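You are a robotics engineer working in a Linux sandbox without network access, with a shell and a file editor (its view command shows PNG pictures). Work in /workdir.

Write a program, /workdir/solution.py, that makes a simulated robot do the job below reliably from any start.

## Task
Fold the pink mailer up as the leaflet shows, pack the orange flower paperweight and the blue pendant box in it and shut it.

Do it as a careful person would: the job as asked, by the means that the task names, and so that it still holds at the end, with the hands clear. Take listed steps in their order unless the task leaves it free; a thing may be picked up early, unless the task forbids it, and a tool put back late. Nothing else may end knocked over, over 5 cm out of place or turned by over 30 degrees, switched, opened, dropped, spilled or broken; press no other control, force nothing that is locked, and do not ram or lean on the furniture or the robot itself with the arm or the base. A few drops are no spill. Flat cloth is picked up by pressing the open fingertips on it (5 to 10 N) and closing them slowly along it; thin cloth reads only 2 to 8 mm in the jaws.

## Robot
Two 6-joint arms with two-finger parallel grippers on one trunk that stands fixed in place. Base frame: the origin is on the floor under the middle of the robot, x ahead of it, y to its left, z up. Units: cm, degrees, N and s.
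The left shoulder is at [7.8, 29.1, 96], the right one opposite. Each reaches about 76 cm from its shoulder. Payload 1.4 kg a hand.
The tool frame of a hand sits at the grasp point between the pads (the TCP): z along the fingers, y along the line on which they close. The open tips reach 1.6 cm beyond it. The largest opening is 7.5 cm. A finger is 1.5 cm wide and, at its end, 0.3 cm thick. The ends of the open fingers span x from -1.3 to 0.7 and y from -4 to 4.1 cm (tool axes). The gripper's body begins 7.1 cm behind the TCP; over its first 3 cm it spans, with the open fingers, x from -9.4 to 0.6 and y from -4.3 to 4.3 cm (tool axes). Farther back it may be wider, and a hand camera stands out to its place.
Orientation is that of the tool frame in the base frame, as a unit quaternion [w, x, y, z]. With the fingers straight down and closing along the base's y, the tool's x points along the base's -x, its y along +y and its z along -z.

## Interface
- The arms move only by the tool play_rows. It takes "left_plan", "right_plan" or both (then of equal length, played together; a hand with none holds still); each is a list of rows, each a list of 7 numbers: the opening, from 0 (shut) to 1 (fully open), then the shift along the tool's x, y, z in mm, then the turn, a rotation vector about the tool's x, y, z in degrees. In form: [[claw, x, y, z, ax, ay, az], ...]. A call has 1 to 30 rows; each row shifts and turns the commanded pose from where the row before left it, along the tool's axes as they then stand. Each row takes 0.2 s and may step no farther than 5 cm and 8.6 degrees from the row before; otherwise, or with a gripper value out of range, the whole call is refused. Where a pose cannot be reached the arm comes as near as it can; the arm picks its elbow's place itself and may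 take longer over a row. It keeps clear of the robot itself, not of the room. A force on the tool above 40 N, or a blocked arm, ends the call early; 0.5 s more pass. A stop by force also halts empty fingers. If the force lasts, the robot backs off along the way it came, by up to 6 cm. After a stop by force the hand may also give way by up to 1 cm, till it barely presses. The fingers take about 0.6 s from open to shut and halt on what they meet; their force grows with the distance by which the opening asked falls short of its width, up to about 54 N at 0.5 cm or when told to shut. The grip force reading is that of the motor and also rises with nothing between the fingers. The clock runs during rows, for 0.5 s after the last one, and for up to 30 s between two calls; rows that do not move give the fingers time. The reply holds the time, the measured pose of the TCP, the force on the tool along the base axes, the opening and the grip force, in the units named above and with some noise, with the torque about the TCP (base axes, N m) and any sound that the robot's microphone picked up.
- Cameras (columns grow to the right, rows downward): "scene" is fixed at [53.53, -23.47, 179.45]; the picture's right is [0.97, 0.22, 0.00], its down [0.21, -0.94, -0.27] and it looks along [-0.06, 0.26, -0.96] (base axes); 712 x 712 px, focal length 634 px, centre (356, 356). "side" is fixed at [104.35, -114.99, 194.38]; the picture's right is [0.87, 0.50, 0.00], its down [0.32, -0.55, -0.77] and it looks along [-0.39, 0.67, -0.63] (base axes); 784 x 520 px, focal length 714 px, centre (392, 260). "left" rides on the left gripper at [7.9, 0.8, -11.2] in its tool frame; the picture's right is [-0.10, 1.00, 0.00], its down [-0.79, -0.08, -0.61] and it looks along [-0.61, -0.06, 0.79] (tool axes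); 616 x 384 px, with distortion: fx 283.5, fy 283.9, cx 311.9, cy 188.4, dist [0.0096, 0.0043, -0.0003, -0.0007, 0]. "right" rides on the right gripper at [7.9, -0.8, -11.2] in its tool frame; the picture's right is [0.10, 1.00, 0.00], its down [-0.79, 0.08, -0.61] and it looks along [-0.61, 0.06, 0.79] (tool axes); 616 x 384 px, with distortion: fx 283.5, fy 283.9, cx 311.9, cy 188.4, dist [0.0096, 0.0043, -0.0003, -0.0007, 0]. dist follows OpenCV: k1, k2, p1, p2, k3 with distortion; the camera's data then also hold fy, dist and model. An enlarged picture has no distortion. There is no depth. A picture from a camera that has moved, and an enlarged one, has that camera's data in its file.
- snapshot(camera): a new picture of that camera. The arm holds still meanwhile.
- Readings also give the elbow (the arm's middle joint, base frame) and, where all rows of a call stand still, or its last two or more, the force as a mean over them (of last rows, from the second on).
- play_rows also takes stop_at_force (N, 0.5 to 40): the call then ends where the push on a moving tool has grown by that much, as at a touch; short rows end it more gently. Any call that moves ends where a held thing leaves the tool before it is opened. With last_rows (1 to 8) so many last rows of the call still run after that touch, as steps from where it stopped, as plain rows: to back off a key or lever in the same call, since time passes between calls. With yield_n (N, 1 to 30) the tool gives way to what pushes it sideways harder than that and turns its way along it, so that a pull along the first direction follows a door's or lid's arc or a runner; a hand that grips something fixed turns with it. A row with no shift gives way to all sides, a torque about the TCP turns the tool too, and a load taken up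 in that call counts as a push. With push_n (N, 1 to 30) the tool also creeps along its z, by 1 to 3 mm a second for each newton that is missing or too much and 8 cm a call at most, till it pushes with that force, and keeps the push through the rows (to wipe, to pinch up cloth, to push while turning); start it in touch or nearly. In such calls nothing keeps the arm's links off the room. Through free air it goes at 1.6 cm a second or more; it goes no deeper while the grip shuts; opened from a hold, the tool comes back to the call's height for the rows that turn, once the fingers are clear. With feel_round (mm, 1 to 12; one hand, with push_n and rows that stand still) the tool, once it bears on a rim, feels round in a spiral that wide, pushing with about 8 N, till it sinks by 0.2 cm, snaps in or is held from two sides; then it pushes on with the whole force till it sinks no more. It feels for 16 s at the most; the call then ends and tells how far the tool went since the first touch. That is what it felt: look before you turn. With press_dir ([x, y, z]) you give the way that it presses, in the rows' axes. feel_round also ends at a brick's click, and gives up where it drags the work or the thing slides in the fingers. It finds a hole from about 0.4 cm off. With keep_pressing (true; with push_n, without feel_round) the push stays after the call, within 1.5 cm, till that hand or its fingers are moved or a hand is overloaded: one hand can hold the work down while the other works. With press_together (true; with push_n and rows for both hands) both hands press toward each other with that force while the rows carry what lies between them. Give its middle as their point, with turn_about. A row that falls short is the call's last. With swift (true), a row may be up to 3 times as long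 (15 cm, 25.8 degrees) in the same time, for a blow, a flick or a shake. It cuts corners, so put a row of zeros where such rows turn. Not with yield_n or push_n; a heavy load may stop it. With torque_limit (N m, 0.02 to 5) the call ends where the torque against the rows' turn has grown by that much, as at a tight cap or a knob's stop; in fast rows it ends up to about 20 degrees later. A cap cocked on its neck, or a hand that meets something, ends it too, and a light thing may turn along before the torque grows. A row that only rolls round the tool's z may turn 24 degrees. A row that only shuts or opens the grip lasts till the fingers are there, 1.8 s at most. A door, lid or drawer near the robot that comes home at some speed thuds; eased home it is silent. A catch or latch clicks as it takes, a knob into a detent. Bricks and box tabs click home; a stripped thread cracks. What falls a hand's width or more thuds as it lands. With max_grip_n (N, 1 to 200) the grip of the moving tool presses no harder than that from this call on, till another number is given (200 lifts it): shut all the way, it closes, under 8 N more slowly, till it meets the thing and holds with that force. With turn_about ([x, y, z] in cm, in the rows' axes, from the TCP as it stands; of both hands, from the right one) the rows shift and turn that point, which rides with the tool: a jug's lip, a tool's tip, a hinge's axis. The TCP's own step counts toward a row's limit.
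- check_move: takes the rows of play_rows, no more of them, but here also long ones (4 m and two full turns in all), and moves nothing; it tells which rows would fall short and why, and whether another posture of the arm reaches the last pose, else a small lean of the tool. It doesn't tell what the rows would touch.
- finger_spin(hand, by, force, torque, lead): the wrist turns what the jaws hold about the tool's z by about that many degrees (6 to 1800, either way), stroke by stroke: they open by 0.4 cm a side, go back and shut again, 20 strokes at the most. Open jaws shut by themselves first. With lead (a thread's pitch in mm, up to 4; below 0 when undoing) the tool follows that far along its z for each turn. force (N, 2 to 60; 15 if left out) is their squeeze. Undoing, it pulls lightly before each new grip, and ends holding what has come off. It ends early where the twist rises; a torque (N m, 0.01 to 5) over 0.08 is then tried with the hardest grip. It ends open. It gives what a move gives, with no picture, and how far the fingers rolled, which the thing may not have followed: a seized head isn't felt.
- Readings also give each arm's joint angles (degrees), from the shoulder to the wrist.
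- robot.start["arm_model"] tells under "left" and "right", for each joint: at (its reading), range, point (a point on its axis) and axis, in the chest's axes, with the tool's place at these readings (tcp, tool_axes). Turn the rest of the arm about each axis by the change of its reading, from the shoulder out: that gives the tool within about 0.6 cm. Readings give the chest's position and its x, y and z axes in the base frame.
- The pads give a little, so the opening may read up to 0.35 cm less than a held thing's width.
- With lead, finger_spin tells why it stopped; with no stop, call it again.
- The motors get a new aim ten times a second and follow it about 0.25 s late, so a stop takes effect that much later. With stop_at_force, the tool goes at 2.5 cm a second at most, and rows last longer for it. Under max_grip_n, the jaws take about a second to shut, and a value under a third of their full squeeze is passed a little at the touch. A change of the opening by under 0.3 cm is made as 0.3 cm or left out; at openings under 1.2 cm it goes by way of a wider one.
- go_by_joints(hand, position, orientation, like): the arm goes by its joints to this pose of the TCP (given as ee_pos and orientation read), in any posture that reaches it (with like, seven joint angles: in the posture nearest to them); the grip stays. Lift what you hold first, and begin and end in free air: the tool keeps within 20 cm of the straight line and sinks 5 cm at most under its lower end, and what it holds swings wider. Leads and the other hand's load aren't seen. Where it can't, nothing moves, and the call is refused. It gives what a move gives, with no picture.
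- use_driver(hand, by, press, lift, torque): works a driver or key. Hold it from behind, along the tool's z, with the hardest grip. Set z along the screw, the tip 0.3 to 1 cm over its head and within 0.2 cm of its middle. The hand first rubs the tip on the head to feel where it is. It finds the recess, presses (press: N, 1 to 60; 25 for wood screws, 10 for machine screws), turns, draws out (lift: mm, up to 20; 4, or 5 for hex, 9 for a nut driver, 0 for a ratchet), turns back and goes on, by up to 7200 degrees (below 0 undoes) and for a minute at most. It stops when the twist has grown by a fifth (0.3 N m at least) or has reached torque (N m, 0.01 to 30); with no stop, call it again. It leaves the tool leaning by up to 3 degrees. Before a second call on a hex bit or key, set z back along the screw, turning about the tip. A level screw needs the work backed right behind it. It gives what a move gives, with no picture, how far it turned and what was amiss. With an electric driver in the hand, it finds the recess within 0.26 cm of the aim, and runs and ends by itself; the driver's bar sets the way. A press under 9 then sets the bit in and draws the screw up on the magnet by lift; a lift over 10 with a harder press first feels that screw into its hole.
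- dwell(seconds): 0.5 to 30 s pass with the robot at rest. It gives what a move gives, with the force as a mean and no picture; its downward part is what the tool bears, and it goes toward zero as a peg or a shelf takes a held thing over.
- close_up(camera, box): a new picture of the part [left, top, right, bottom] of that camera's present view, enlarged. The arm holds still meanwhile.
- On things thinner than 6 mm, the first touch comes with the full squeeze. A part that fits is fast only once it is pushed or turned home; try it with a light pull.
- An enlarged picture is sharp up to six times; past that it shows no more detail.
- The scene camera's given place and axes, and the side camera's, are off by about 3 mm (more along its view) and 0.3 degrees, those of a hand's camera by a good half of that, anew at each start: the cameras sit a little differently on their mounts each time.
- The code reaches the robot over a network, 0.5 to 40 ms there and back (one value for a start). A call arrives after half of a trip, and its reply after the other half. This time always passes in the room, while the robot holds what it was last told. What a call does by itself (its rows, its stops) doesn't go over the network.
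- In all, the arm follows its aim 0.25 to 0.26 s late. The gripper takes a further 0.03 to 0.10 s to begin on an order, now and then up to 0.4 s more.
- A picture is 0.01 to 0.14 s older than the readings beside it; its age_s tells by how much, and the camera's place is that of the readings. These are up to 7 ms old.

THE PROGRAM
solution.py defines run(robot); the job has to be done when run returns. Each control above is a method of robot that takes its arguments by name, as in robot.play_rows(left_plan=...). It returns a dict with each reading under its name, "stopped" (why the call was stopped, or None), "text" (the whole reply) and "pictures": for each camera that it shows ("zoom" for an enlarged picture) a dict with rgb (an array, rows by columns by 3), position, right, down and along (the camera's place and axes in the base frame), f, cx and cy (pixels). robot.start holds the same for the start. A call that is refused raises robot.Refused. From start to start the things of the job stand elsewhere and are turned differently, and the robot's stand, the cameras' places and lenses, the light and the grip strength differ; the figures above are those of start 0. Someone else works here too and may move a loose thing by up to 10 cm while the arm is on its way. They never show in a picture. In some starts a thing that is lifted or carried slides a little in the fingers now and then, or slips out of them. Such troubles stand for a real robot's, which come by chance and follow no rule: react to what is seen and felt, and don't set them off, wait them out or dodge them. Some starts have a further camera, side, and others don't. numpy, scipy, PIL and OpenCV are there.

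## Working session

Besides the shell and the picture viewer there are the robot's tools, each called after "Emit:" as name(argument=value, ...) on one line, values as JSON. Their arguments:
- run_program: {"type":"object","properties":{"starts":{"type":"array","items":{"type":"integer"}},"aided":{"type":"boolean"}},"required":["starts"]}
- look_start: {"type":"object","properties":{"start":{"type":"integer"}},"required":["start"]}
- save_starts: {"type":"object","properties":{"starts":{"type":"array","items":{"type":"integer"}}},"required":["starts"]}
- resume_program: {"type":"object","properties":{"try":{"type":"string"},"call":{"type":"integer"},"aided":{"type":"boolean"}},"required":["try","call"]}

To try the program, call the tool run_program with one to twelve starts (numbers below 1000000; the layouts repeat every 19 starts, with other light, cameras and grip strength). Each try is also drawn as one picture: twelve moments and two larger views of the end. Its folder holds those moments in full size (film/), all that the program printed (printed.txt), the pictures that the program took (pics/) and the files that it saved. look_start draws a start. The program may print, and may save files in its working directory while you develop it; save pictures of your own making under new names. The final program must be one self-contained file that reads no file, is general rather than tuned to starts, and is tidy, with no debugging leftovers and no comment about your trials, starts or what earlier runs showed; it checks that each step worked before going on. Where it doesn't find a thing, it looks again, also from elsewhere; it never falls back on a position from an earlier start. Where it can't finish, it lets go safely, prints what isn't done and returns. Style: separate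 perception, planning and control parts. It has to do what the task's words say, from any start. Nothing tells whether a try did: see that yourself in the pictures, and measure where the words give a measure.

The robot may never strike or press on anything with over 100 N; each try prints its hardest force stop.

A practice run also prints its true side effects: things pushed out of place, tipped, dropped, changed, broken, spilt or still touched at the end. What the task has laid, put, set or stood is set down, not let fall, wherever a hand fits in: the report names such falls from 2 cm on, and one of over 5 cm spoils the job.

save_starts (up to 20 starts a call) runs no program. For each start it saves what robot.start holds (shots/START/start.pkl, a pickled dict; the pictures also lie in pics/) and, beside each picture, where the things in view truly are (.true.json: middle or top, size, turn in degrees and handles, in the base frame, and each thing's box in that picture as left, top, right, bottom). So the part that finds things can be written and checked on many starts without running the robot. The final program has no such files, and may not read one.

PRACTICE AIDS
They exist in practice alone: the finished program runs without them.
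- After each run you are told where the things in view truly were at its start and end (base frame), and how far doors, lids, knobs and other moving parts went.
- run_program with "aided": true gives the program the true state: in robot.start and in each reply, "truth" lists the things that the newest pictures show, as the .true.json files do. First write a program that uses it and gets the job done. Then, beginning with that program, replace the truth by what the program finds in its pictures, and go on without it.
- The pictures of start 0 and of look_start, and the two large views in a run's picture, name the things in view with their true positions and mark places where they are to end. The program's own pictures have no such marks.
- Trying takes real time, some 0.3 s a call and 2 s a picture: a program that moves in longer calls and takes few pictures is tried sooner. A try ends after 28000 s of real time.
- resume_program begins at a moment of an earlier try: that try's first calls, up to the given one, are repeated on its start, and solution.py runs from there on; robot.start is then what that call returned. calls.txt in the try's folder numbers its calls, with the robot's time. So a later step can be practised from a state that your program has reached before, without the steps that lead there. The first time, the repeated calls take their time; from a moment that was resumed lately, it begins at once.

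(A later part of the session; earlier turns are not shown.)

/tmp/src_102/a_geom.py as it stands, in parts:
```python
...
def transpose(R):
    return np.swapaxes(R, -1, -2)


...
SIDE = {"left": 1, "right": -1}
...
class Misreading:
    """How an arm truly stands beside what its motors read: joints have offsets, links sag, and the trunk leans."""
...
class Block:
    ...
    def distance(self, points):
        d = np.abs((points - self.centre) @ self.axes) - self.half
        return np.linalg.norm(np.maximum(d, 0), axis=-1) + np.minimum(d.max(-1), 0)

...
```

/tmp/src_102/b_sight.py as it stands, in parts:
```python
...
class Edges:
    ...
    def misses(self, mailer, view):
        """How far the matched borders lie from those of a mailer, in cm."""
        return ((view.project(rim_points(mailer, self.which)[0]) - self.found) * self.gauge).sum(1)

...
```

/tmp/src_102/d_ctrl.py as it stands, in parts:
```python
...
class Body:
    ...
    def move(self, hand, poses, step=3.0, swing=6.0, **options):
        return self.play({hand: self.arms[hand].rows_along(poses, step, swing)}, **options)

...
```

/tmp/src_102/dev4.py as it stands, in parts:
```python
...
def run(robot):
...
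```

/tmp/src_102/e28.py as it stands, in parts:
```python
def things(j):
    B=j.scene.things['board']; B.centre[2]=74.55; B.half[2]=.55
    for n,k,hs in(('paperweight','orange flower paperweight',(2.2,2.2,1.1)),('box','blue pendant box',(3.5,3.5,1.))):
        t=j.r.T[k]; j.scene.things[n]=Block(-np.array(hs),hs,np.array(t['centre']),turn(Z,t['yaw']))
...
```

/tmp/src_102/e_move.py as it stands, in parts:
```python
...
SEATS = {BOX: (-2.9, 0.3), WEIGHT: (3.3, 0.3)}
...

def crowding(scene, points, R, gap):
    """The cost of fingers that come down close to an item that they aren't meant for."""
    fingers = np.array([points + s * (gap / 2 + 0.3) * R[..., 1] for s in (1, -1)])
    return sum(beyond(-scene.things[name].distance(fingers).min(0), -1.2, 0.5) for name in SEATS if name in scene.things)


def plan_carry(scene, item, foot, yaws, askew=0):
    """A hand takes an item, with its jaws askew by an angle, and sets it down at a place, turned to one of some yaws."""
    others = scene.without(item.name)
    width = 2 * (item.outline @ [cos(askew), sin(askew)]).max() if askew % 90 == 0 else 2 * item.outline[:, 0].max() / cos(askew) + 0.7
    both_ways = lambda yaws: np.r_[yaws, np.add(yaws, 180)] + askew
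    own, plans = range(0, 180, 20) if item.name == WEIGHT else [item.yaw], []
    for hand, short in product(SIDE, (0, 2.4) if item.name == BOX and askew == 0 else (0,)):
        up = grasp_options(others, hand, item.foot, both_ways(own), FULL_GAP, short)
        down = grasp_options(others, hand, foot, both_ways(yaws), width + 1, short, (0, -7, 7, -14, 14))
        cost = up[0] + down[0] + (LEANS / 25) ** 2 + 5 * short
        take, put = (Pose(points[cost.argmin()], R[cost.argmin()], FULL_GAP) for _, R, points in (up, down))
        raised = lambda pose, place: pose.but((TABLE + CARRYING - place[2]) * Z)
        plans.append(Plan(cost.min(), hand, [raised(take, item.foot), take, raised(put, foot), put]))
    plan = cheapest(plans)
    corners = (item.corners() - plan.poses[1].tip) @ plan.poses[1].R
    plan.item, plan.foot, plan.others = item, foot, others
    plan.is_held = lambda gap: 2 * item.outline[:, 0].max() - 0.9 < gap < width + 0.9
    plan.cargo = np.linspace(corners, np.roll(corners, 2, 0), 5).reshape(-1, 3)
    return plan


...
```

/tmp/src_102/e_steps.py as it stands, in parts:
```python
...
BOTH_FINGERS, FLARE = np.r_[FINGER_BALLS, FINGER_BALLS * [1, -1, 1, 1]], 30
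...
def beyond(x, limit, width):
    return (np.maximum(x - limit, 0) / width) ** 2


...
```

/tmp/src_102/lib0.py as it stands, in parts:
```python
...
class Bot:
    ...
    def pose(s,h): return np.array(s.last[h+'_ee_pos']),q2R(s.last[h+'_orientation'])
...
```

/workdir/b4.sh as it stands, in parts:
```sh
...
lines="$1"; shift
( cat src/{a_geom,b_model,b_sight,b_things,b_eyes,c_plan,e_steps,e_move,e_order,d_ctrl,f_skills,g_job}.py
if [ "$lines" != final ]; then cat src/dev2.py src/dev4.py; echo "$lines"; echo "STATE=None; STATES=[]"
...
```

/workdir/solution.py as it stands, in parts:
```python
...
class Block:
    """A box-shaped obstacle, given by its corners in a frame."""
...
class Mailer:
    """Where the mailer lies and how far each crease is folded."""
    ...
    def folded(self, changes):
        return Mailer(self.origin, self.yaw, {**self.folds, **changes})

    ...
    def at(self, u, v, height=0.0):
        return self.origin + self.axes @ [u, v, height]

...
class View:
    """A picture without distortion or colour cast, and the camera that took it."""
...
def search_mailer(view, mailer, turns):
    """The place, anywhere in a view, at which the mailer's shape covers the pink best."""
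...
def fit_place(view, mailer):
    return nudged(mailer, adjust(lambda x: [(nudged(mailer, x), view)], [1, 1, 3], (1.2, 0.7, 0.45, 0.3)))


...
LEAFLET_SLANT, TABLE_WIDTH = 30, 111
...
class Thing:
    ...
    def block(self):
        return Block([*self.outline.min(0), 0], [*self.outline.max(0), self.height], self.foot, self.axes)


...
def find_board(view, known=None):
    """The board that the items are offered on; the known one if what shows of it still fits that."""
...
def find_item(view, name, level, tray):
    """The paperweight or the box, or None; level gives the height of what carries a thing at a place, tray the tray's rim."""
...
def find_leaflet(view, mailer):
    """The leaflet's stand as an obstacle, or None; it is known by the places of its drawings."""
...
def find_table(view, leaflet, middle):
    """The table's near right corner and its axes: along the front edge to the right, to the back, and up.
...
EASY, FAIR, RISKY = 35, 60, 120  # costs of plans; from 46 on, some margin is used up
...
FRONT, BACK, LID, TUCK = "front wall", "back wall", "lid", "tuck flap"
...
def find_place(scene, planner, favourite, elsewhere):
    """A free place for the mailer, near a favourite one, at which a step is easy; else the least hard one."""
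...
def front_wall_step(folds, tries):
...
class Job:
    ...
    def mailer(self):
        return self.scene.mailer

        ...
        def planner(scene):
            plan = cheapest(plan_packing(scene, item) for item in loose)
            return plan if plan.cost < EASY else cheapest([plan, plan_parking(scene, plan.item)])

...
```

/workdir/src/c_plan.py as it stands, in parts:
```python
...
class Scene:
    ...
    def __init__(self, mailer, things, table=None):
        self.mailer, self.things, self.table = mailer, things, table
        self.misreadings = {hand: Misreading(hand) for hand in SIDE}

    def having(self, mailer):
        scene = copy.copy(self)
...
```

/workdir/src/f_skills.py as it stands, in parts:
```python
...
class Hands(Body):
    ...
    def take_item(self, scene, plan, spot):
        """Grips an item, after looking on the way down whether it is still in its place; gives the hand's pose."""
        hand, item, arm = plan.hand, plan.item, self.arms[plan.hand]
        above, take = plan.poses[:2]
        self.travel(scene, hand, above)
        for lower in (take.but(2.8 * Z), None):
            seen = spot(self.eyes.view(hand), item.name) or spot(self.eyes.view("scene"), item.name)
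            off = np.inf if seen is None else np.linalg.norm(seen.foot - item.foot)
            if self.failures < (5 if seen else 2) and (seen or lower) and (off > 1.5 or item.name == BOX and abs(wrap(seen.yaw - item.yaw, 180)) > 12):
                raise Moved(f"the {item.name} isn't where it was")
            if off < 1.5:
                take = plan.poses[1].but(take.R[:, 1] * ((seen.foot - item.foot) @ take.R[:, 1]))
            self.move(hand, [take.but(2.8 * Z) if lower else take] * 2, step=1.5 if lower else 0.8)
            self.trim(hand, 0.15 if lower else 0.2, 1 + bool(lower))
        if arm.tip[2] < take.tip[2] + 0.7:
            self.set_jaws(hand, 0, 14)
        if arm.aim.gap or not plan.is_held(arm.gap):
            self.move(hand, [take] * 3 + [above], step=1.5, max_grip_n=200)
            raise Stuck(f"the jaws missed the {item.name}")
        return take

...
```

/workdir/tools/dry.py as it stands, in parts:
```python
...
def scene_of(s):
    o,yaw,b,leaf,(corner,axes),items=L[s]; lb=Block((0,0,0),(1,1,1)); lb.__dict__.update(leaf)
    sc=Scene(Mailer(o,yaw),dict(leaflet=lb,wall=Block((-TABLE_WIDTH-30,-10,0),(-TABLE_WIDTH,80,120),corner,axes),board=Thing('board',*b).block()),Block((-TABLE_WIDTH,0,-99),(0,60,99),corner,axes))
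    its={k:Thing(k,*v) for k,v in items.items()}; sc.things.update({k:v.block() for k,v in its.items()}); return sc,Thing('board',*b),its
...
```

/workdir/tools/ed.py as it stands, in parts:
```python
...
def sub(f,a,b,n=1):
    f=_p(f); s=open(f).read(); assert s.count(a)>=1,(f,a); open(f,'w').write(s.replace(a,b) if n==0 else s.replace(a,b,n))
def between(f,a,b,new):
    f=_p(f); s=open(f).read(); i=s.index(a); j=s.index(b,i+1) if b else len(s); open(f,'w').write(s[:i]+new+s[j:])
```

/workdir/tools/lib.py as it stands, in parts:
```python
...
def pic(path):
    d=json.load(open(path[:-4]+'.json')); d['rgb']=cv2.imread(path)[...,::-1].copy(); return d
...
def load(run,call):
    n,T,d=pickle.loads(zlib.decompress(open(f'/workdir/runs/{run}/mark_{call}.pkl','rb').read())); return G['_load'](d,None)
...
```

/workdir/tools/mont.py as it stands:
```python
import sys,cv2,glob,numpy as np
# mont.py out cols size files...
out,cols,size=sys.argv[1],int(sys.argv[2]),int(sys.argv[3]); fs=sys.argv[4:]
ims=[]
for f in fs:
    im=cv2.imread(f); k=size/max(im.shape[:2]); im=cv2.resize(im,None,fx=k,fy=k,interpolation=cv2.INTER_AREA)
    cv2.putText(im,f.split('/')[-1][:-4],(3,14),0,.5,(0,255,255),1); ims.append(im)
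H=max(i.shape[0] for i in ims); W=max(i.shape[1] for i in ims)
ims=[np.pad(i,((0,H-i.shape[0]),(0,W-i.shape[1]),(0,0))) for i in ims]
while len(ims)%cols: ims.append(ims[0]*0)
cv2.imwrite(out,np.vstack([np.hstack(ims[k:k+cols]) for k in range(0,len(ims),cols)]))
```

View /workdir/pics/m.png

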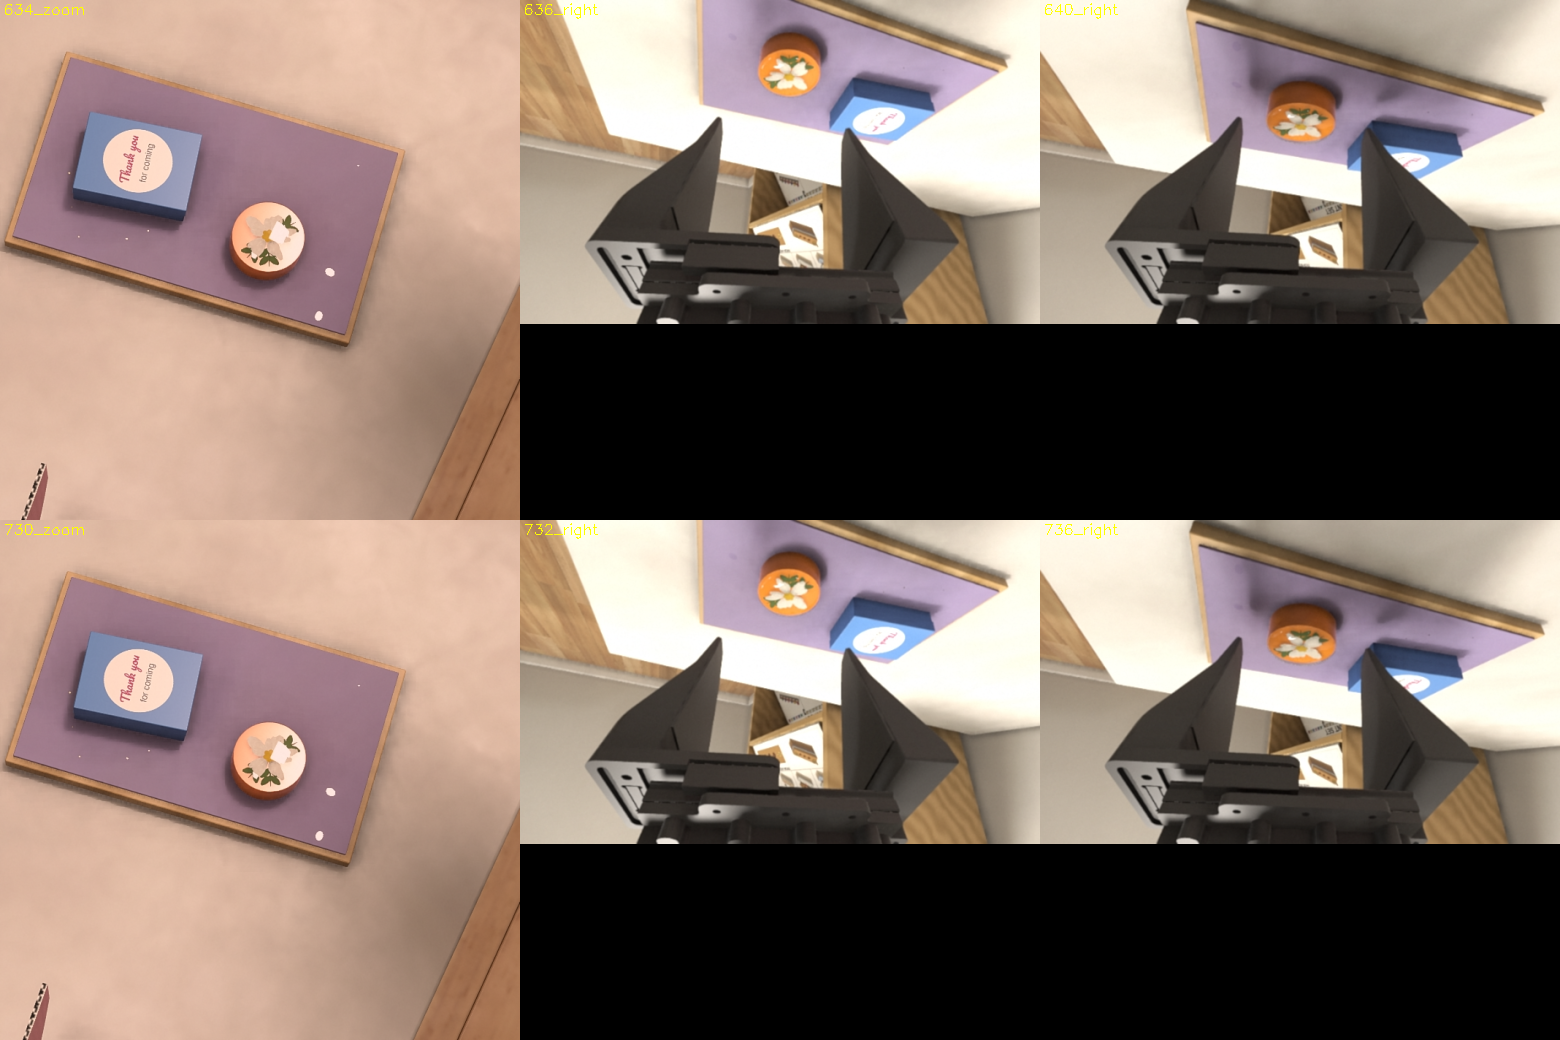

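```bash
cd /workdir && tail -42 runs/102_start79/calls.txt | tr '\n' ';'; python3 - <<'E'
import json
for f in ('636_right','640_right'):
    d=json.load(open(f'runs/102_start79/pics/{f}.json')); print({k:v for k,v in d.items() if k in('position','right','down','along')})
E
grep -n "FINGER_BALLS\|FROM_TIP\|^RADII\|HAND_BALLS" src/a_geom.py | cut -c1-260
```

```text
662 1211.0 s close_up;663 1211.1 s close_up;664 1213.5 s snapshot;665 1214.5 s close_up;666 1219.2 s play_rows;667 1219.2 s snapshot;668 1223.9 s play_rows;669 1224.0 s close_up;670 1230.4 s play_rows;671 1230.4 s snapshot;672 1232.1 s play_rows;673 1232.8 s play_rows;674 1233.6 s play_rows;675 1233.6 s snapshot;676 1235.6 s play_rows;677 1236.3 s play_rows;678 1238.5 s play_rows;679 1243.3 s play_rows;680 1243.3 s close_up;681 1243.5 s close_up;682 1243.5 s close_up;683 1245.9 s snapshot;684 1247.1 s close_up;685 1251.8 s play_rows;686 1251.8 s snapshot;687 1256.5 s play_rows;688 1256.7 s close_up;689 1263.2 s play_rows;690 1263.3 s snapshot;691 1265.0 s play_rows;692 1265.7 s play_rows;693 1266.4 s play_rows;694 1266.4 s snapshot;695 1268.4 s play_rows;696 1269.2 s play_rows;697 1271.3 s play_rows;698 1272.6 s play_rows;699 1277.6 s play_rows;700 1277.7 s close_up;701 1277.8 s close_up;702 1277.9 s close_up;703 1280.1 s snapshot;{'position': [39.2, -4.87, 89.23], 'right': [0.8944, 0.4417, -0.0703], 'down': [0.2485, -0.3599, 0.8993], 'along': [0.3719, -0.8218, -0.4317]}
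{'position': [39.56, -4.89, 84.97], 'right': [0.8995, 0.4317, -0.0673], 'down': [0.2393, -0.3579, 0.9026], 'along': [0.3655, -0.828, -0.4251]}
164:FINGER_BALLS = np.array(
170:RADII = np.concatenate([b[:, 3] for b in (UPPER_BALLS, FORE_BALLS, WRIST_BALLS, PALM_BALLS, FINGER_BALLS, FINGER_BALLS)])
171:FROM_TIP = np.r_[np.full(len(RADII) - 2 * len(FINGER_BALLS), 12.0), -FINGER_BALLS[:, 2], -FINGER_BALLS[:, 2]]
177:    finger = FINGER_BALLS[:, :3] + np.asarray(gap, float)[..., None, None] / 2 * Y
```

```bash
cd /workdir && sed -n 60,203p src/a_geom.py | cut -c1-220; cat tools/dry.py
```

```text
SIDE = {"left": 1, "right": -1}
OTHER = {"left": "right", "right": "left"}
JOINT_RANGE = np.array([[-148, 173], [-88, 118], [2, 175], [-88, 88], [2, 178], [-118, 118.0]])
JOINT_FRICTION = np.array([0.3, 1.05, 0.9, 0.7, 0.65, 0.6])  # dead band, degrees
JOINT_PLAY = np.array([0.13, 0.07, 0.03, 0.04, 0.11, 0.07])  # by which a joint trails its motor, degrees
JOINT_STIFFNESS = np.array([80, 80, 80, 10, 10, 10.0])  # N m per radian
UPPER_ARM, FOREARM, WRIST = np.array([0, 0, 26.4]), np.array([-6, 0, 24.5]), 7.4
TIP = np.array([-0.1, 0, 1.6])  # the middle between the fingertips, from the TCP
HAND = np.array([4.4, 0, 16.63]) + TIP  # the same point, from the wrist
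FULL_GAP = 7.5
FINGERS_DOWN = np.diag([-1.0, 1, -1])


def link_frames(hand, q):
    """(origin, axes) of the upper arm, the forearm, the wrist link and the fingertips."""
    side = SIDE[hand]
    q = np.moveaxis(np.asarray(q, float), -1, 0)
    swing = turn(Z, -side * q[0])
    upper, fore, wrist = (swing @ turn(Y, a) for a in np.cumsum(q[1:4], axis=0))
    tool = wrist @ turn(X, -side * (q[4] - 90)) @ turn(Z, -side * q[5])
    shoulder = np.array([6, 30 * side, 96]) + 2 * swing[..., 0]
    elbow = shoulder + upper @ UPPER_ARM
    knuckle = elbow + fore @ FOREARM
    centre = knuckle + WRIST * wrist[..., 2]
    return (shoulder, upper), (elbow, fore), (centre, wrist), (centre + tool @ HAND, tool)


def forward(hand, q):
    return link_frames(hand, q)[3]


def to_limits(q):
    return np.minimum(q - JOINT_RANGE[:, 0], JOINT_RANGE[:, 1] - q).min(-1)


def inverse(hand, tip, R):
    """Joint angles for a pose of the fingertips, and the degrees left to the nearest limit."""
    side = SIDE[hand]
    w = np.moveaxis(tip - R @ HAND - [6, 30 * side, 96], -1, 0)
    azimuth = np.degrees(np.arctan2(w[1], w[0]))
    M = turn(Z, -azimuth) @ R
    pitch = np.degrees(np.arctan2(M[..., 0, 2], M[..., 2, 2])) % 360
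    yaw = np.degrees(np.arcsin(np.clip(-M[..., 1, 2], -1, 1)))
    M = turn(X, -yaw) @ turn(Y, -pitch) @ M
    roll = np.degrees(np.arctan2(M[..., 1, 0], M[..., 0, 0]))
    out, up = np.hypot(w[0], w[1]) - 2 - WRIST * sin(pitch), w[2] - WRIST * cos(pitch)
    a, b = np.linalg.norm(UPPER_ARM), np.linalg.norm(FOREARM)
    stretch = (out**2 + up**2 - a * a - b * b) / (2 * a * b)
    bend = np.degrees(np.arccos(np.clip(stretch, -1, 1)))
    lift = np.degrees(np.arctan2(out, up) - np.arctan2(b * sin(bend), a + b * cos(bend)))
    elbow = bend + np.degrees(np.arctan2(-FOREARM[0], FOREARM[2]))
    q = np.stack([-side * azimuth, lift, elbow, pitch - lift - elbow, 90 - side * yaw, -side * roll], -1)
    return q, np.minimum(to_limits(q), np.where(stretch < 1, 0.4 * bend - 4, 100 * (1 - stretch) - 4))


def jacobian(hand, q):
    """Shift (cm) and turn (degrees) of the fingertips for a degree of each joint."""
    side = SIDE[hand]
    (shoulder, upper), (elbow, fore), (centre, wrist), (tip, tool) = link_frames(hand, q)
    across = upper[..., 1]
    points = np.stack([shoulder - 2 * np.cross(across, Z), shoulder, elbow, elbow + fore @ FOREARM, centre, centre], -2)
    axes = np.stack([0 * across - side * Z, across, across, across, -side * wrist[..., 0], -side * tool[..., 2]], -2)
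    return transpose(np.concatenate([np.radians(np.cross(axes, tip[..., None, :] - points)), axes], -1))


def give(hand, q, load):
    """The degrees by which the joints give way when the fingertips exert a push (N, N cm)."""
    return np.degrees(apply(transpose(jacobian(hand, q)), load * np.repeat([np.degrees(1), 1], 3)) / 100 / JOINT_STIFFNESS)


class Misreading:
    """How an arm truly stands beside what its motors read: joints have offsets, links sag, and the trunk leans."""

    CHEST, LEAN = np.array([6, 0, 96]), turn(Y, -1)

    def __init__(self, hand, offset=np.zeros(6), shift=np.zeros(3)):
        self.hand, self.offset, self.shift = hand, offset, shift

    def sag(self, q):
        centre = forward(self.hand, q)[1] @ [-3, 0, -12]
        return 0.94 * give(self.hand, q, np.concatenate([0 * centre - Z, np.cross(centre, -Z)], -1)) + [0, 0.7, -0.1, 0, 0, 0]

    def true_pose(self, q):
        tip, R = forward(self.hand, q + self.offset + self.sag(q))
        return self.CHEST + self.shift + self.LEAN @ (tip - self.CHEST), self.LEAN @ R

    def reading(self, tip, R):
        q = inverse(self.hand, self.CHEST + (tip - self.shift - self.CHEST) @ self.LEAN, self.LEAN.T @ R)[0] - self.offset
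        return q - self.sag(q)


def beads(a, b, n):
    return np.linspace(np.array(a, float), np.array(b, float), n)


# Spheres (x, y, z, radius) that fill each link, in its frame.
UPPER_BALLS = beads((0, 0, 8, 4), (0, 0, 26.4, 4.2), 4)
FORE_BALLS = np.r_[beads((-5.5, 0, 3, 3.8), (-6, 0, 20, 3.4), 5), [(-6, -1.2, 24.5, 3.6), (-6, 1.2, 24.5, 3.6)]]
WRIST_BALLS = np.array([(-4, 0, -4.5, 3.3), (-4.5, 0, 0, 3.6), (-7.3, 0, 0, 3.6), (0, 0, 0, 3.5)])
PALM_BALLS = np.array(
    [(-4.3, 0, -12.5, 3.2), (-4.3, 0, -15.5, 3.2)]
    + [(x, y, -9.4, 1.6) for x in (-8, -4.3, -0.5) for y in (-3.5, 0, 3.5)]
    + [(1, 0, -13.7, 1), (3.4, 0, -13.7, 1), (5.8, 0, -13.7, 1), (8.8, 0, -13.7, 2.4)]
)
FINGER_BALLS = np.array(
    [(0, 0.2, -0.4, 0.35), (0.3, 0.25, -1.3, 0.35), (-0.7, 0.25, -1.3, 0.35), (0.2, 0.35, -2.5, 0.45),
     (-1.6, 0.35, -2.5, 0.45), (0.1, 0.55, -4, 0.6), (-1.3, 0.55, -4, 0.6), (-2.6, 0.5, -4, 0.55),
     (-0.2, 0.9, -5.7, 0.9), (-2.2, 0.9, -5.7, 0.9), (-4.2, 0.7, -5.9, 0.8), (-0.5, 1.2, -7.5, 1.2),
     (-3.2, 1.2, -7.5, 1.2), (-5.8, 0.9, -7.6, 0.9), (-8.4, 0.8, -8.2, 0.9)]
)
RADII = np.concatenate([b[:, 3] for b in (UPPER_BALLS, FORE_BALLS, WRIST_BALLS, PALM_BALLS, FINGER_BALLS, FINGER_BALLS)])
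FROM_TIP = np.r_[np.full(len(RADII) - 2 * len(FINGER_BALLS), 12.0), -FINGER_BALLS[:, 2], -FINGER_BALLS[:, 2]]


def arm_balls(hand, q, gap):
    """Centres of the spheres that fill an arm, for any number of postures."""
    upper, fore, wrist, tool = link_frames(hand, q)
    finger = FINGER_BALLS[:, :3] + np.asarray(gap, float)[..., None, None] / 2 * Y
    parts = ((upper, UPPER_BALLS), (fore, FORE_BALLS), (wrist, WRIST_BALLS), (tool, PALM_BALLS),
             (tool, finger), (tool, finger * [1, -1, 1]))
    return np.concatenate([p[..., None, :] + balls[..., :3] @ transpose(R) for (p, R), balls in parts], -2)


class Block:
    """A box-shaped obstacle, given by its corners in a frame."""

    def __init__(self, low, high, origin=(0, 0, 0), axes=np.eye(3)):
        low, high = np.array(low, float), np.array(high, float)
        self.axes, self.half = axes, (high - low) / 2
        self.centre = origin + axes @ (low + high) / 2

    def distance(self, points):
        d = np.abs((points - self.centre) @ self.axes) - self.half
        return np.linalg.norm(np.maximum(d, 0), axis=-1) + np.minimum(d.max(-1), 0)

    def room_beside(self, points):
        """Like distance; but for points within, how far they would have to go sideways to get out."""
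        d = np.abs((points - self.centre) @ self.axes) - self.half
        return np.where(d.max(-1) < 0.2, d[..., :2].max(-1), self.distance(points))


BEAM = Block((-7.5, -43, 79.8), (16.4, 43, 85.8))
MAST = Block((-7, -5, 85), (3, 5, 160))
LEFT_SHOULDER = Block((1, 25.5, 85), (11.5, 34.5, 101))
"""planning-only run: dry.py layouts..."""
import os; os.environ['OMP_NUM_THREADS']=os.environ['OPENBLAS_NUM_THREADS']='1'
import sys; sys.path.insert(0,'/workdir/tools')
from lib import *
import io,contextlib,traceback
L=pickle.load(open('/workdir/pics/layouts.pkl','rb'))
src=open('/workdir/tools/off2.py').read(); exec(src[src.index('from scipy'):src.index('if __name__')])
def scene_of(s):
    o,yaw,b,leaf,(corner,axes),items=L[s]; lb=Block((0,0,0),(1,1,1)); lb.__dict__.update(leaf)
    sc=Scene(Mailer(o,yaw),dict(leaflet=lb,wall=Block((-TABLE_WIDTH-30,-10,0),(-TABLE_WIDTH,80,120),corner,axes),board=Thing('board',*b).block()),Block((-TABLE_WIDTH,0,-99),(0,60,99),corner,axes))
    its={k:Thing(k,*v) for k,v in items.items()}; sc.things.update({k:v.block() for k,v in its.items()}); return sc,Thing('board',*b),its
class Dry(Job):
    def get_ready(s): s.scene,s.board,s.items=scene_of(s.n); s.eyes.in_place=lambda m:True; s.eyes.slip=lambda m:np.zeros(3); s.hands.rest(s.scene)
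    def look(s,doubtful=()):
        s.hands.rest(s.scene)
        if not s.packed:
            for i in s.items.values(): s.note_item(i)
        if any(np.abs(a.aim_joints-REST).max()>1 for a in s.hands.arms.values()): print('   NOT AT REST')
    def locate(s,name,near): return s.items[name]
    def move_mailer(s,goal):
        a=s.mailer; Job.move_mailer(s,goal); print('   moved',a.place,'->',s.mailer.place,'goal',goal)
        for k,i in s.items.items():
            if np.linalg.norm(i.foot-a.origin)<6 and not s.packed: s.note_item(Thing(k,s.mailer.at(*((i.foot-a.origin)@a.axes)),i.yaw+s.mailer.yaw-a.yaw))
    def attempt(s,step,e=False):
        s.name=step.name; Job.attempt(s,step,e)
        if 'a back ear' in step.name: s.scene.mailer=s.mailer.folded({k:16*(np.sign((s.last.foot-s.mailer.origin)@s.mailer.way(1,0))==outward(k)) for k in BACK_EARS})
    def make_room(s,planner,fav,e=False):
        t=time.process_time()
        try: p=Job.make_room(s,planner,fav,e)
        except Stuck: pickle.dump((s.mailer.place,s.mailer.folds),open(f'/tmp/stuck_{s.n}.pkl','wb')); raise KeyError('cannot '+s.name)
        s.last=p; print(' ',getattr(getattr(p,'item',0),'name',s.name),p.hand,round(p.cost),'!!' if p.cost>FAIR else '','cpu %.0f'%(time.process_time()-t)); return p
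def one(n):
    out=open(f'/tmp/dry_{n}.txt','w',buffering=1)
    with contextlib.redirect_stdout(out):
        t=time.process_time(); r=Fake(n); job=Dry(r); job.n=n; job.name=''; H=job.hands
        read=Arm.read
        def carry(scene,plan,level):
            above,take,over,put=plan.poses; hand=plan.hand; H.travel(scene,hand,above); H.arms[hand].gap=5; H.travel(plan.others,hand,over.but(gap=0),plan.cargo); H.set_down(hand,put)
            T=put.R@take.R.T@plan.item.axes; job.note_item(Thing(plan.item.name,plan.foot,np.degrees(np.arctan2(T[1,0],T[0,0])))); print('   carried to',plan.foot,'lean',angle_between(-take.R[:,2],Z).round())
        H.carry=carry
        po=H.pull_out
        def pull_out(sc,p): po(sc,p); job.scene.mailer=job.mailer.put(p.end); print('   pulled to',p.end)
        H.pull_out=pull_out
        fs=H.fold_side
        def fold_side(sc,p): fs(sc,p); H.locked.add(p.hand)
        H.fold_side=fold_side; H.push_along=lambda hand,poses,*a:H.move(hand,poses); H.steer=H.slide_in=lambda hand,poses,*a,**k:H.move(hand,poses) and 0
        for name,stage in job.stages():
            if 'pack' in name and os.environ.get('NOPACK'): job.packed=True; [job.scene.things.pop(k) for k in SEATS]; continue
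            try: stage()
            except Stuck as e: print('STUCK',name,e); break
            except KeyError as e: print('CANNOT',name,e); continue
            except Exception: traceback.print_exc(file=out); break
        print('END',n,'cpu %.0f'%(time.process_time()-t))
if __name__=='__main__':
    import multiprocessing as mp
    with mp.Pool(2) as p: p.map(one,[int(a) for a in sys.argv[1:]] or range(19),1)
```

```bash
cd /workdir && ./py <<'E'
from ed import *
between('e_move','def crowding(','def plan_carry(','''def crowding(scene, points, R, gap):
    """The cost of fingers that come down close to an item that they aren't meant for, or just as they did when they missed."""
    fingers = points[..., None, :] + (BOTH_FINGERS[:, :3] + np.sign(BOTH_FINGERS[:, 1:2]) * gap / 2 * Y) @ transpose(R)
    rooms = [(scene.things[name].distance(fingers) - BOTH_FINGERS[:, 3]).min(-1) for name in SEATS if name in scene.things]
    alike = [(np.linalg.norm(points - pose.tip, axis=-1) < 1.5) & ((R * pose.R).sum((-2, -1)) > 2.9) for pose in scene.misses]
    return sum(beyond(-room, -0.9, 0.4) + 20 * (room < 0) for room in rooms) + 20 * sum(alike)


''')
sub('c_plan','''        self.misreadings = {hand: Misreading(hand) for hand in SIDE}
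''','''        self.misreadings = {hand: Misreading(hand) for hand in SIDE}
        self.misses = []  # the poses in which the jaws have missed an item
''')
sub('f_skills','''            self.move(hand, [take] * 3 + [above], step=1.5, max_grip_n=200)
''','''            scene.misses.append(take)
            self.move(hand, [take] * 3 + [above], step=1.5, max_grip_n=200)
''')
E
grep -n "def crowding" -A9 src/e_move.py | head -20; cat tools/ed.py | head -20; cat tools/relook.py | head -50; free -m; cat b4.sh
```

```text
149:def crowding(scene, points, R, gap):
150-    """The cost of fingers that come down close to an item that they aren't meant for, or just as they did when they missed."""
151-    fingers = points[..., None, :] + (BOTH_FINGERS[:, :3] + np.sign(BOTH_FINGERS[:, 1:2]) * gap / 2 * Y) @ transpose(R)
152-    rooms = [(scene.things[name].distance(fingers) - BOTH_FINGERS[:, 3]).min(-1) for name in SEATS if name in scene.things]
153-    alike = [(np.linalg.norm(points - pose.tip, axis=-1) < 1.5) & ((R * pose.R).sum((-2, -1)) > 2.9) for pose in scene.misses]
154-    return sum(beyond(-room, -0.9, 0.4) + 20 * (room < 0) for room in rooms) + 20 * sum(alike)
155-
156-
157-def plan_carry(scene, item, foot, yaws, askew=0):
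158-    """A hand takes an item, with its jaws askew by an angle, and sets it down at a place, turned to one of some yaws."""
def _p(f): return f if '/' in f or '.' in f else f'/workdir/src/{f}.py'
def sub(f,a,b,n=1):
    f=_p(f); s=open(f).read(); assert s.count(a)>=1,(f,a); open(f,'w').write(s.replace(a,b) if n==0 else s.replace(a,b,n))
def between(f,a,b,new):
    f=_p(f); s=open(f).read(); i=s.index(a); j=s.index(b,i+1) if b else len(s); open(f,'w').write(s[:i]+new+s[j:])
"""replays the pictures of a look"""
import os; os.environ['OMP_NUM_THREADS']=os.environ['OPENBLAS_NUM_THREADS']='1'
import sys; sys.path.insert(0,'/workdir/tools')
from lib import *
def pictures(run):
    L=[l.split() for l in open(f'/workdir/runs/{run}/calls.txt')]; calls=[int(l[0]) for l in L if l[3] in('snapshot','close_up')]
    files=[f for f in sorted(glob.glob(f'/workdir/runs/{run}/pics/*.png'),key=lambda f:int(f.split('/')[-1].split('_')[0])) if '/000_' not in f]
    return dict(zip(calls[::-1],files[::-1]))
class Replay:
    def __init__(s,files): s.files=list(files)
    def snapshot(s,camera): return {'pictures':{camera:pic(s.files.pop(0))}}
    def close_up(s,camera,box): return {'pictures':{'zoom':pic(s.files.pop(0))}}
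def view(job,camera,file):
    job.eyes.robot=Replay([file]); job.eyes.window=lambda *a:None; return job.eyes.view(camera)
def truth(run,call): return marked(run,call)
def look_views(run,call):
    job=load(run,call); P=pictures(run); c=call-('scene' in P[call].split('/')[-1])
    return job,[view(job,cam,P[k]) for cam,k in zip(('scene','left','right'),range(c-2,c+1))],[P[k] for k in range(c-2,c+1)]
               total        used        free      shared  buff/cache   available
Mem:            3984         364        3579          13         281        3620
Swap:              0           0           0
#!/bin/bash
# b4.sh 'python lines' [run call]...   dev build of the whole job
cd /workdir
lines="$1"; shift
( cat src/{a_geom,b_model,b_sight,b_things,b_eyes,c_plan,e_steps,e_move,e_order,d_ctrl,f_skills,g_job}.py
if [ "$lines" != final ]; then cat src/dev2.py src/dev4.py; echo "$lines"; echo "STATE=None; STATES=[]"
while [ -n "$1" ]; do echo "STATES.append('$(base64 -w0 runs/$1/mark_$2.pkl)')"; grep "MARK $2 " runs/$1/printed.txt >&2; shift; shift; done; fi ) > solution.py
python3 -c "import ast;ast.parse(open('solution.py').read())"; python3 -m pyflakes solution.py 2>/dev/null | head
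```

```bash
cd /workdir && ./b4.sh 'UNTIL=0' && python3 - <<'E'
import subprocess,resource
subprocess.run('python3 tools/dry.py 6 3',shell=True)
print('maxrss MB',resource.getrusage(resource.RUSAGE_CHILDREN).ru_maxrss/1024)
E
cat /tmp/dry_6.txt | cut -c1-150 | head -14; grep -A3 "paperweight\|pendant" /tmp/dry_3.txt | head; tail -1 /tmp/dry_3.txt
```

```text
maxrss MB 476.46484375
  raise the edge of the front wall right 6  cpu 0
  fold up the front wall left 33  cpu 6
  raise the edge of a back ear left 18  cpu 3
  fold up the back wall right 18  cpu 2
  raise the edge of the left inner wall left 3  cpu 0
  raise the edge of the right inner wall left 4  cpu 0
  fold in the left front ear left 10  cpu 2
   moved [  38.54   16.44 -102.66] -> [ 43.  20. -82.] goal [ 43  20 -82]
  fold in the right front ear right 8  cpu 7
  fold in the right back ear right 5  cpu 1
  fold in the left back ear left 14  cpu 2
   moved [ 43.  20. -82.] -> [ 49.  20. -82.] goal [ 49  20 -82]
  roll in the right side right 25  cpu 3
  roll in the left side left 22  cpu 0
  orange flower paperweight right 9  cpu 1
   carried to [43.76 10.77 74.3 ] lean 32.0
  blue pendant box right 19  cpu 0
   carried to [42.89 16.91 74.3 ] lean 32.0
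  bend the left lid wing left 10  cpu 0
  fold in the left lid wing left 5  cpu 0
END 3 cpu 33
```

```bash
cd /workdir && cat src/b_eyes.py | sed -n 1,75p | cut -c1-200; cat tools/surv.py | head -40
```

```text
# ============================================================================ perception: the cameras


FINGER_ENDS = np.array([(0.6, 3.97, 0.05), (0.6, -3.97, 0.05)])  # of open fingers, as the hand's camera sees them


def find_finger_end(view, near):
    """The pixel at which a dark finger ends against something light; not a number where there is no such end."""
    u, v = np.int32(near)
    window = view.bright[v - 16:v + 30, u - 20:u + 21]
    dark, light = np.percentile(window[-5:], 15), np.median(window[:4])
    cover = np.clip((0.75 * light + 0.25 * dark - window) / max(0.5 * (light - dark), 0.01), 0, 1)
    widths, rows = cover.sum(1), np.arange(len(cover))
    if light < 2.2 * dark or widths[:3].max() > 1:
        return np.full(2, np.nan)
    end = np.interp(2.5, np.maximum.accumulate(widths), rows)
    middles = cover @ np.arange(41) / np.maximum(widths, 0.1)
    return np.array([u - 20 + np.interp(end + np.arange(2, 7), rows, middles).mean(), v - 16 + end])


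class Eyes:
    """Takes pictures, and knows by how much the cameras' given places are off."""

    def __init__(self, robot, arms):
        self.robot, self.arms = robot, arms
        self.lenses = {camera: View(robot.start["pictures"][camera]) for camera in ("scene", *SIDE)}
        self.errors = {camera: np.zeros(6) for camera in self.lenses}
        self.mounts = {}
        for hand, arm in arms.items():
            view, (tip, R) = self.lenses[hand], arm.read_pose
            self.mounts[hand] = (view.eye - tip) @ R, R.T @ view.axes

    def corrected(self, camera, view, error, misreading=None):
        """A view from where its camera truly is."""
        view = copy.copy(view)
        if camera in SIDE:
            (tip, R), (place, axes) = (misreading or self.arms[camera].misreading).true_pose(view.joints), self.mounts[camera]
            view.eye, view.axes = tip + R @ place, R @ axes
        view.eye, view.axes = view.eye + view.axes @ error[:3], view.axes @ rot_exp(error[3:])
        return view

    def window(self, camera, around, half):
        """The part of a camera's picture that reaches so far round a point."""
        lens = copy.copy(self.lenses[camera])
        if camera in SIDE:
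            (tip, R), (place, axes) = self.arms[camera].pose, self.mounts[camera]
            lens.eye, lens.axes = tip + R @ place, R @ axes
        middle, reach = lens.project(around), half * lens.f / lens.depth(around)
        box = np.clip([middle - reach, middle + reach], 0, lens.size)
        return [int(edge) for edge in box.ravel()] if (box[1] - box[0]).min() > 40 else None

    def as_given(self, camera, around=None, half=0.0):
        """A camera's whole view, or an enlarged part of it."""
        box = half and self.window(camera, around, half)
        view = View(self.robot.close_up(camera=camera, box=box)["pictures"]["zoom"] if box else self.robot.snapshot(camera=camera)["pictures"][camera])
        if camera in SIDE:
            place, axes = self.mounts[camera]
            R = view.axes @ axes.T
            view.joints = inverse(camera, view.eye - R @ place, R)[0] - JOINT_PLAY * self.arms[camera].rub
        return view

    def view(self, camera, around=None, half=0.0):
        view = self.corrected(camera, self.as_given(camera, around, half), self.errors[camera])
        for hand in set(SIDE) - {camera}:
            view.hide(self.arms[hand].balls(), RADII + 0.3)
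        return view

    def view_of(self, mailer, camera="scene"):
        points = rim_points(mailer, slice(None))[0]
        middle = (points.min(0) + points.max(0)) / 2
        return self.view(camera, middle, np.linalg.norm(points - middle, axis=1).max() + 2)

    def in_place(self, mailer):
"""surv.py starts: survey perception on saved start pictures against the known layouts (in the mailer's frame)"""
import sys; sys.path.insert(0,'/workdir/tools')
from lib import *
L=pickle.load(open('/workdir/pics/layouts.pkl','rb'))
def truth(s,path=None):
    T={t['name']:t for t in json.load(open(f'/workdir/shots/{s}/pics/000_scene.true.json'))['things']} if 0 else json.load(open(f'/workdir/shots/{s}/pics/000_scene.true.json'))
    return T
def one(s,path=None):
    v=View(pic(path or f'/workdir/shots/{s}/pics/000_scene.png')); o,yaw,b,leaf,(corner,axes),items=L[s%19]
    m=fit_place(v,search_mailer(v,Mailer((40,0),-90),range(-180,180,4))); m0=Mailer(o,yaw)
    to=lambda p: m0.origin+((p-m.origin)@m.axes)@m0.axes.T
    lf=find_leaflet(v,m); out='%d L%d dm %s dyaw %.1f agree %.2f'%(s,s%19,(m.origin-m0.origin)[:2].round(1),m.yaw-m0.yaw,agreement(v,m,.5)[0])
    ang=lambda A:np.degrees(np.arctan2(A[1,0],A[0,0]))
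    if lf is None: out+=' NO LEAFLET'
    else:
        c,ax=find_table(v,lf,m.origin); out+=' leaf %s %.0f table %s %.0f'%((to(lf.centre)-leaf['centre'])[:2].round(1),ang(lf.axes)-ang(leaf['axes'])-m.yaw+m0.yaw,((to(c)-corner)@axes)[:2].round(1),ang(ax)-ang(axes)-m.yaw+m0.yaw)
    bd=find_board(v); out+=' board '+('NONE' if bd is None else str((to(bd.foot)-b[0])[:2].round(1)))
    return out
if __name__=='__main__':
    from multiprocessing import Pool
    for o in Pool(2).map(one,range(int(sys.argv[1]),int(sys.argv[2]))): print(o)
```

```bash
cd /workdir && ./py 300 <<'E'
from lib import *
import resource
from dry import scene_of
sc,board,its=scene_of(6)
for f in ('070_scene','089_scene'):
    v=View(pic(f'runs/102_start82/pics/{f}.png')); t=time.time()
    m=fit_place(v,search_mailer(v,Mailer((40,0),-90),range(-180,180,4)))
    rim=np.array([m.at(u,w,5.3) for u,w in product((-7.7,7.7),(-4.9,4.9))])
    print(m.place,find_leaflet(v,m).centre,find_board(v).foot,[getattr(find_item(v,n,lambda p:75.1,rim),'foot',None) for n in SEATS],time.time()-t,resource.getrusage(0).ru_maxrss/1024)
print(sc.mailer.place)
lf=find_leaflet(v,m); corner,axes=find_table(v,lf,m.origin)
sc.things.update(leaflet=lf,wall=Block((-TABLE_WIDTH-30,-10,0),(-TABLE_WIDTH,80,120),corner,axes),board=find_board(v).block()); sc.table=Block((-TABLE_WIDTH,0,-99),(0,60,99),corner,axes)
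for F in (12,15,18,22):
    sc.mailer=m.folded({FRONT:F}); t=time.time(); st=front_wall_step(sc.mailer.folds,Counter()); p=st.planner(sc); print(F,p.cost,p.hand,time.time()-t,resource.getrusage(0).ru_maxrss/1024)
    if p.cost>EASY: print(find_place(sc,st.planner,st.place,False),time.time()-t)
E
cmp runs/102_start82/solution.py /tmp/solution_102.py; ls -la --time-style=full-iso runs/102_start82 runs/102_start82/pics/089* runs/102_start82/pics/001* runs/102_start78/printed.txt runs/102_start84/printed.txt 2>&1 | cut -c24-
```

```text
[  38.46   15.84 -102.46] [85.41  5.99 81.17] [ 41.49 -12.    74.  ] [array([ 36.93, -12.04,  75.1 ]), array([ 47.46, -12.2 ,  75.1 ])] 0.9941246509552002 131.78125
[  38.72   15.82 -102.28] [85.41  5.99 81.17] [ 41.48 -12.01  74.  ] [array([ 36.91, -12.06,  75.1 ]), array([ 47.46, -12.2 ,  75.1 ])] 0.9607312679290771 139.3359375
[  38.54   16.44 -102.66]
12 32.225723944219695 left 5.239176988601685 463.87890625
15 32.1873083401931 left 5.170565366744995 463.87890625
18 32.1675486725004 left 5.178682804107666 463.87890625
22 32.1458129201182 left 5.152738571166992 463.87890625
/102_start82/pics/001*': No such file or directory
t     39 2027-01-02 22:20:13.628710634 +0000 runs/102_start78/printed.txt
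t    193 1970-01-01 00:00:00.000000000 +0000 runs/102_start82/pics/089_scene.json
t 641986 1970-01-01 00:00:00.000000000 +0000 runs/102_start82/pics/089_scene.png
t    221 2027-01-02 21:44:55.732633226 +0000 runs/102_start84/printed.txt



ent    4096 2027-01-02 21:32:10.464605256 +0000 .
ent    4096 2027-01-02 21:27:51.720595799 +0000 ..
ent    1378 1970-01-01 00:00:00.000000000 +0000 calls.txt
ent    4096 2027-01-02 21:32:09.804605232 +0000 film
ent 1165145 1970-01-01 00:00:00.000000000 +0000 film.png
ent    4096 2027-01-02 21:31:34.995599740 +0000 pics
ent       0 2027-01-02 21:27:51.833547971 +0000 printed.txt
ent  139983 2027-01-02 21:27:51.283515254 +0000 solution.py
```

```bash
cd /workdir; ls runs/102_start77/pics | grep png | tail -8 | tr '\n' ' '; ls runs/102_start77/film | tr '\n' ' '; P=runs/102_start77/pics; python3 tools/mont.py pics/m.png 3 520 $(ls $P/*.png | sort -t/ -k4 -n | tail -7 | grep -v scene) ; cat runs/102_start77/printed.txt
```

```text
966_zoom.png 967_zoom.png 968_zoom.png 970_zoom.png 988_zoom.png 989_zoom.png 990_zoom.png 992_zoom.png 00_0s.png 01_74s.png 02_136s.png 03_260s.png 04_456s.png 05_641s.png 06_770s.png 07_986s.png 08_1204s.png 09_1396s.png 10_1550s.png 11_1792s.png The mailer is folded, packed and shut.
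```

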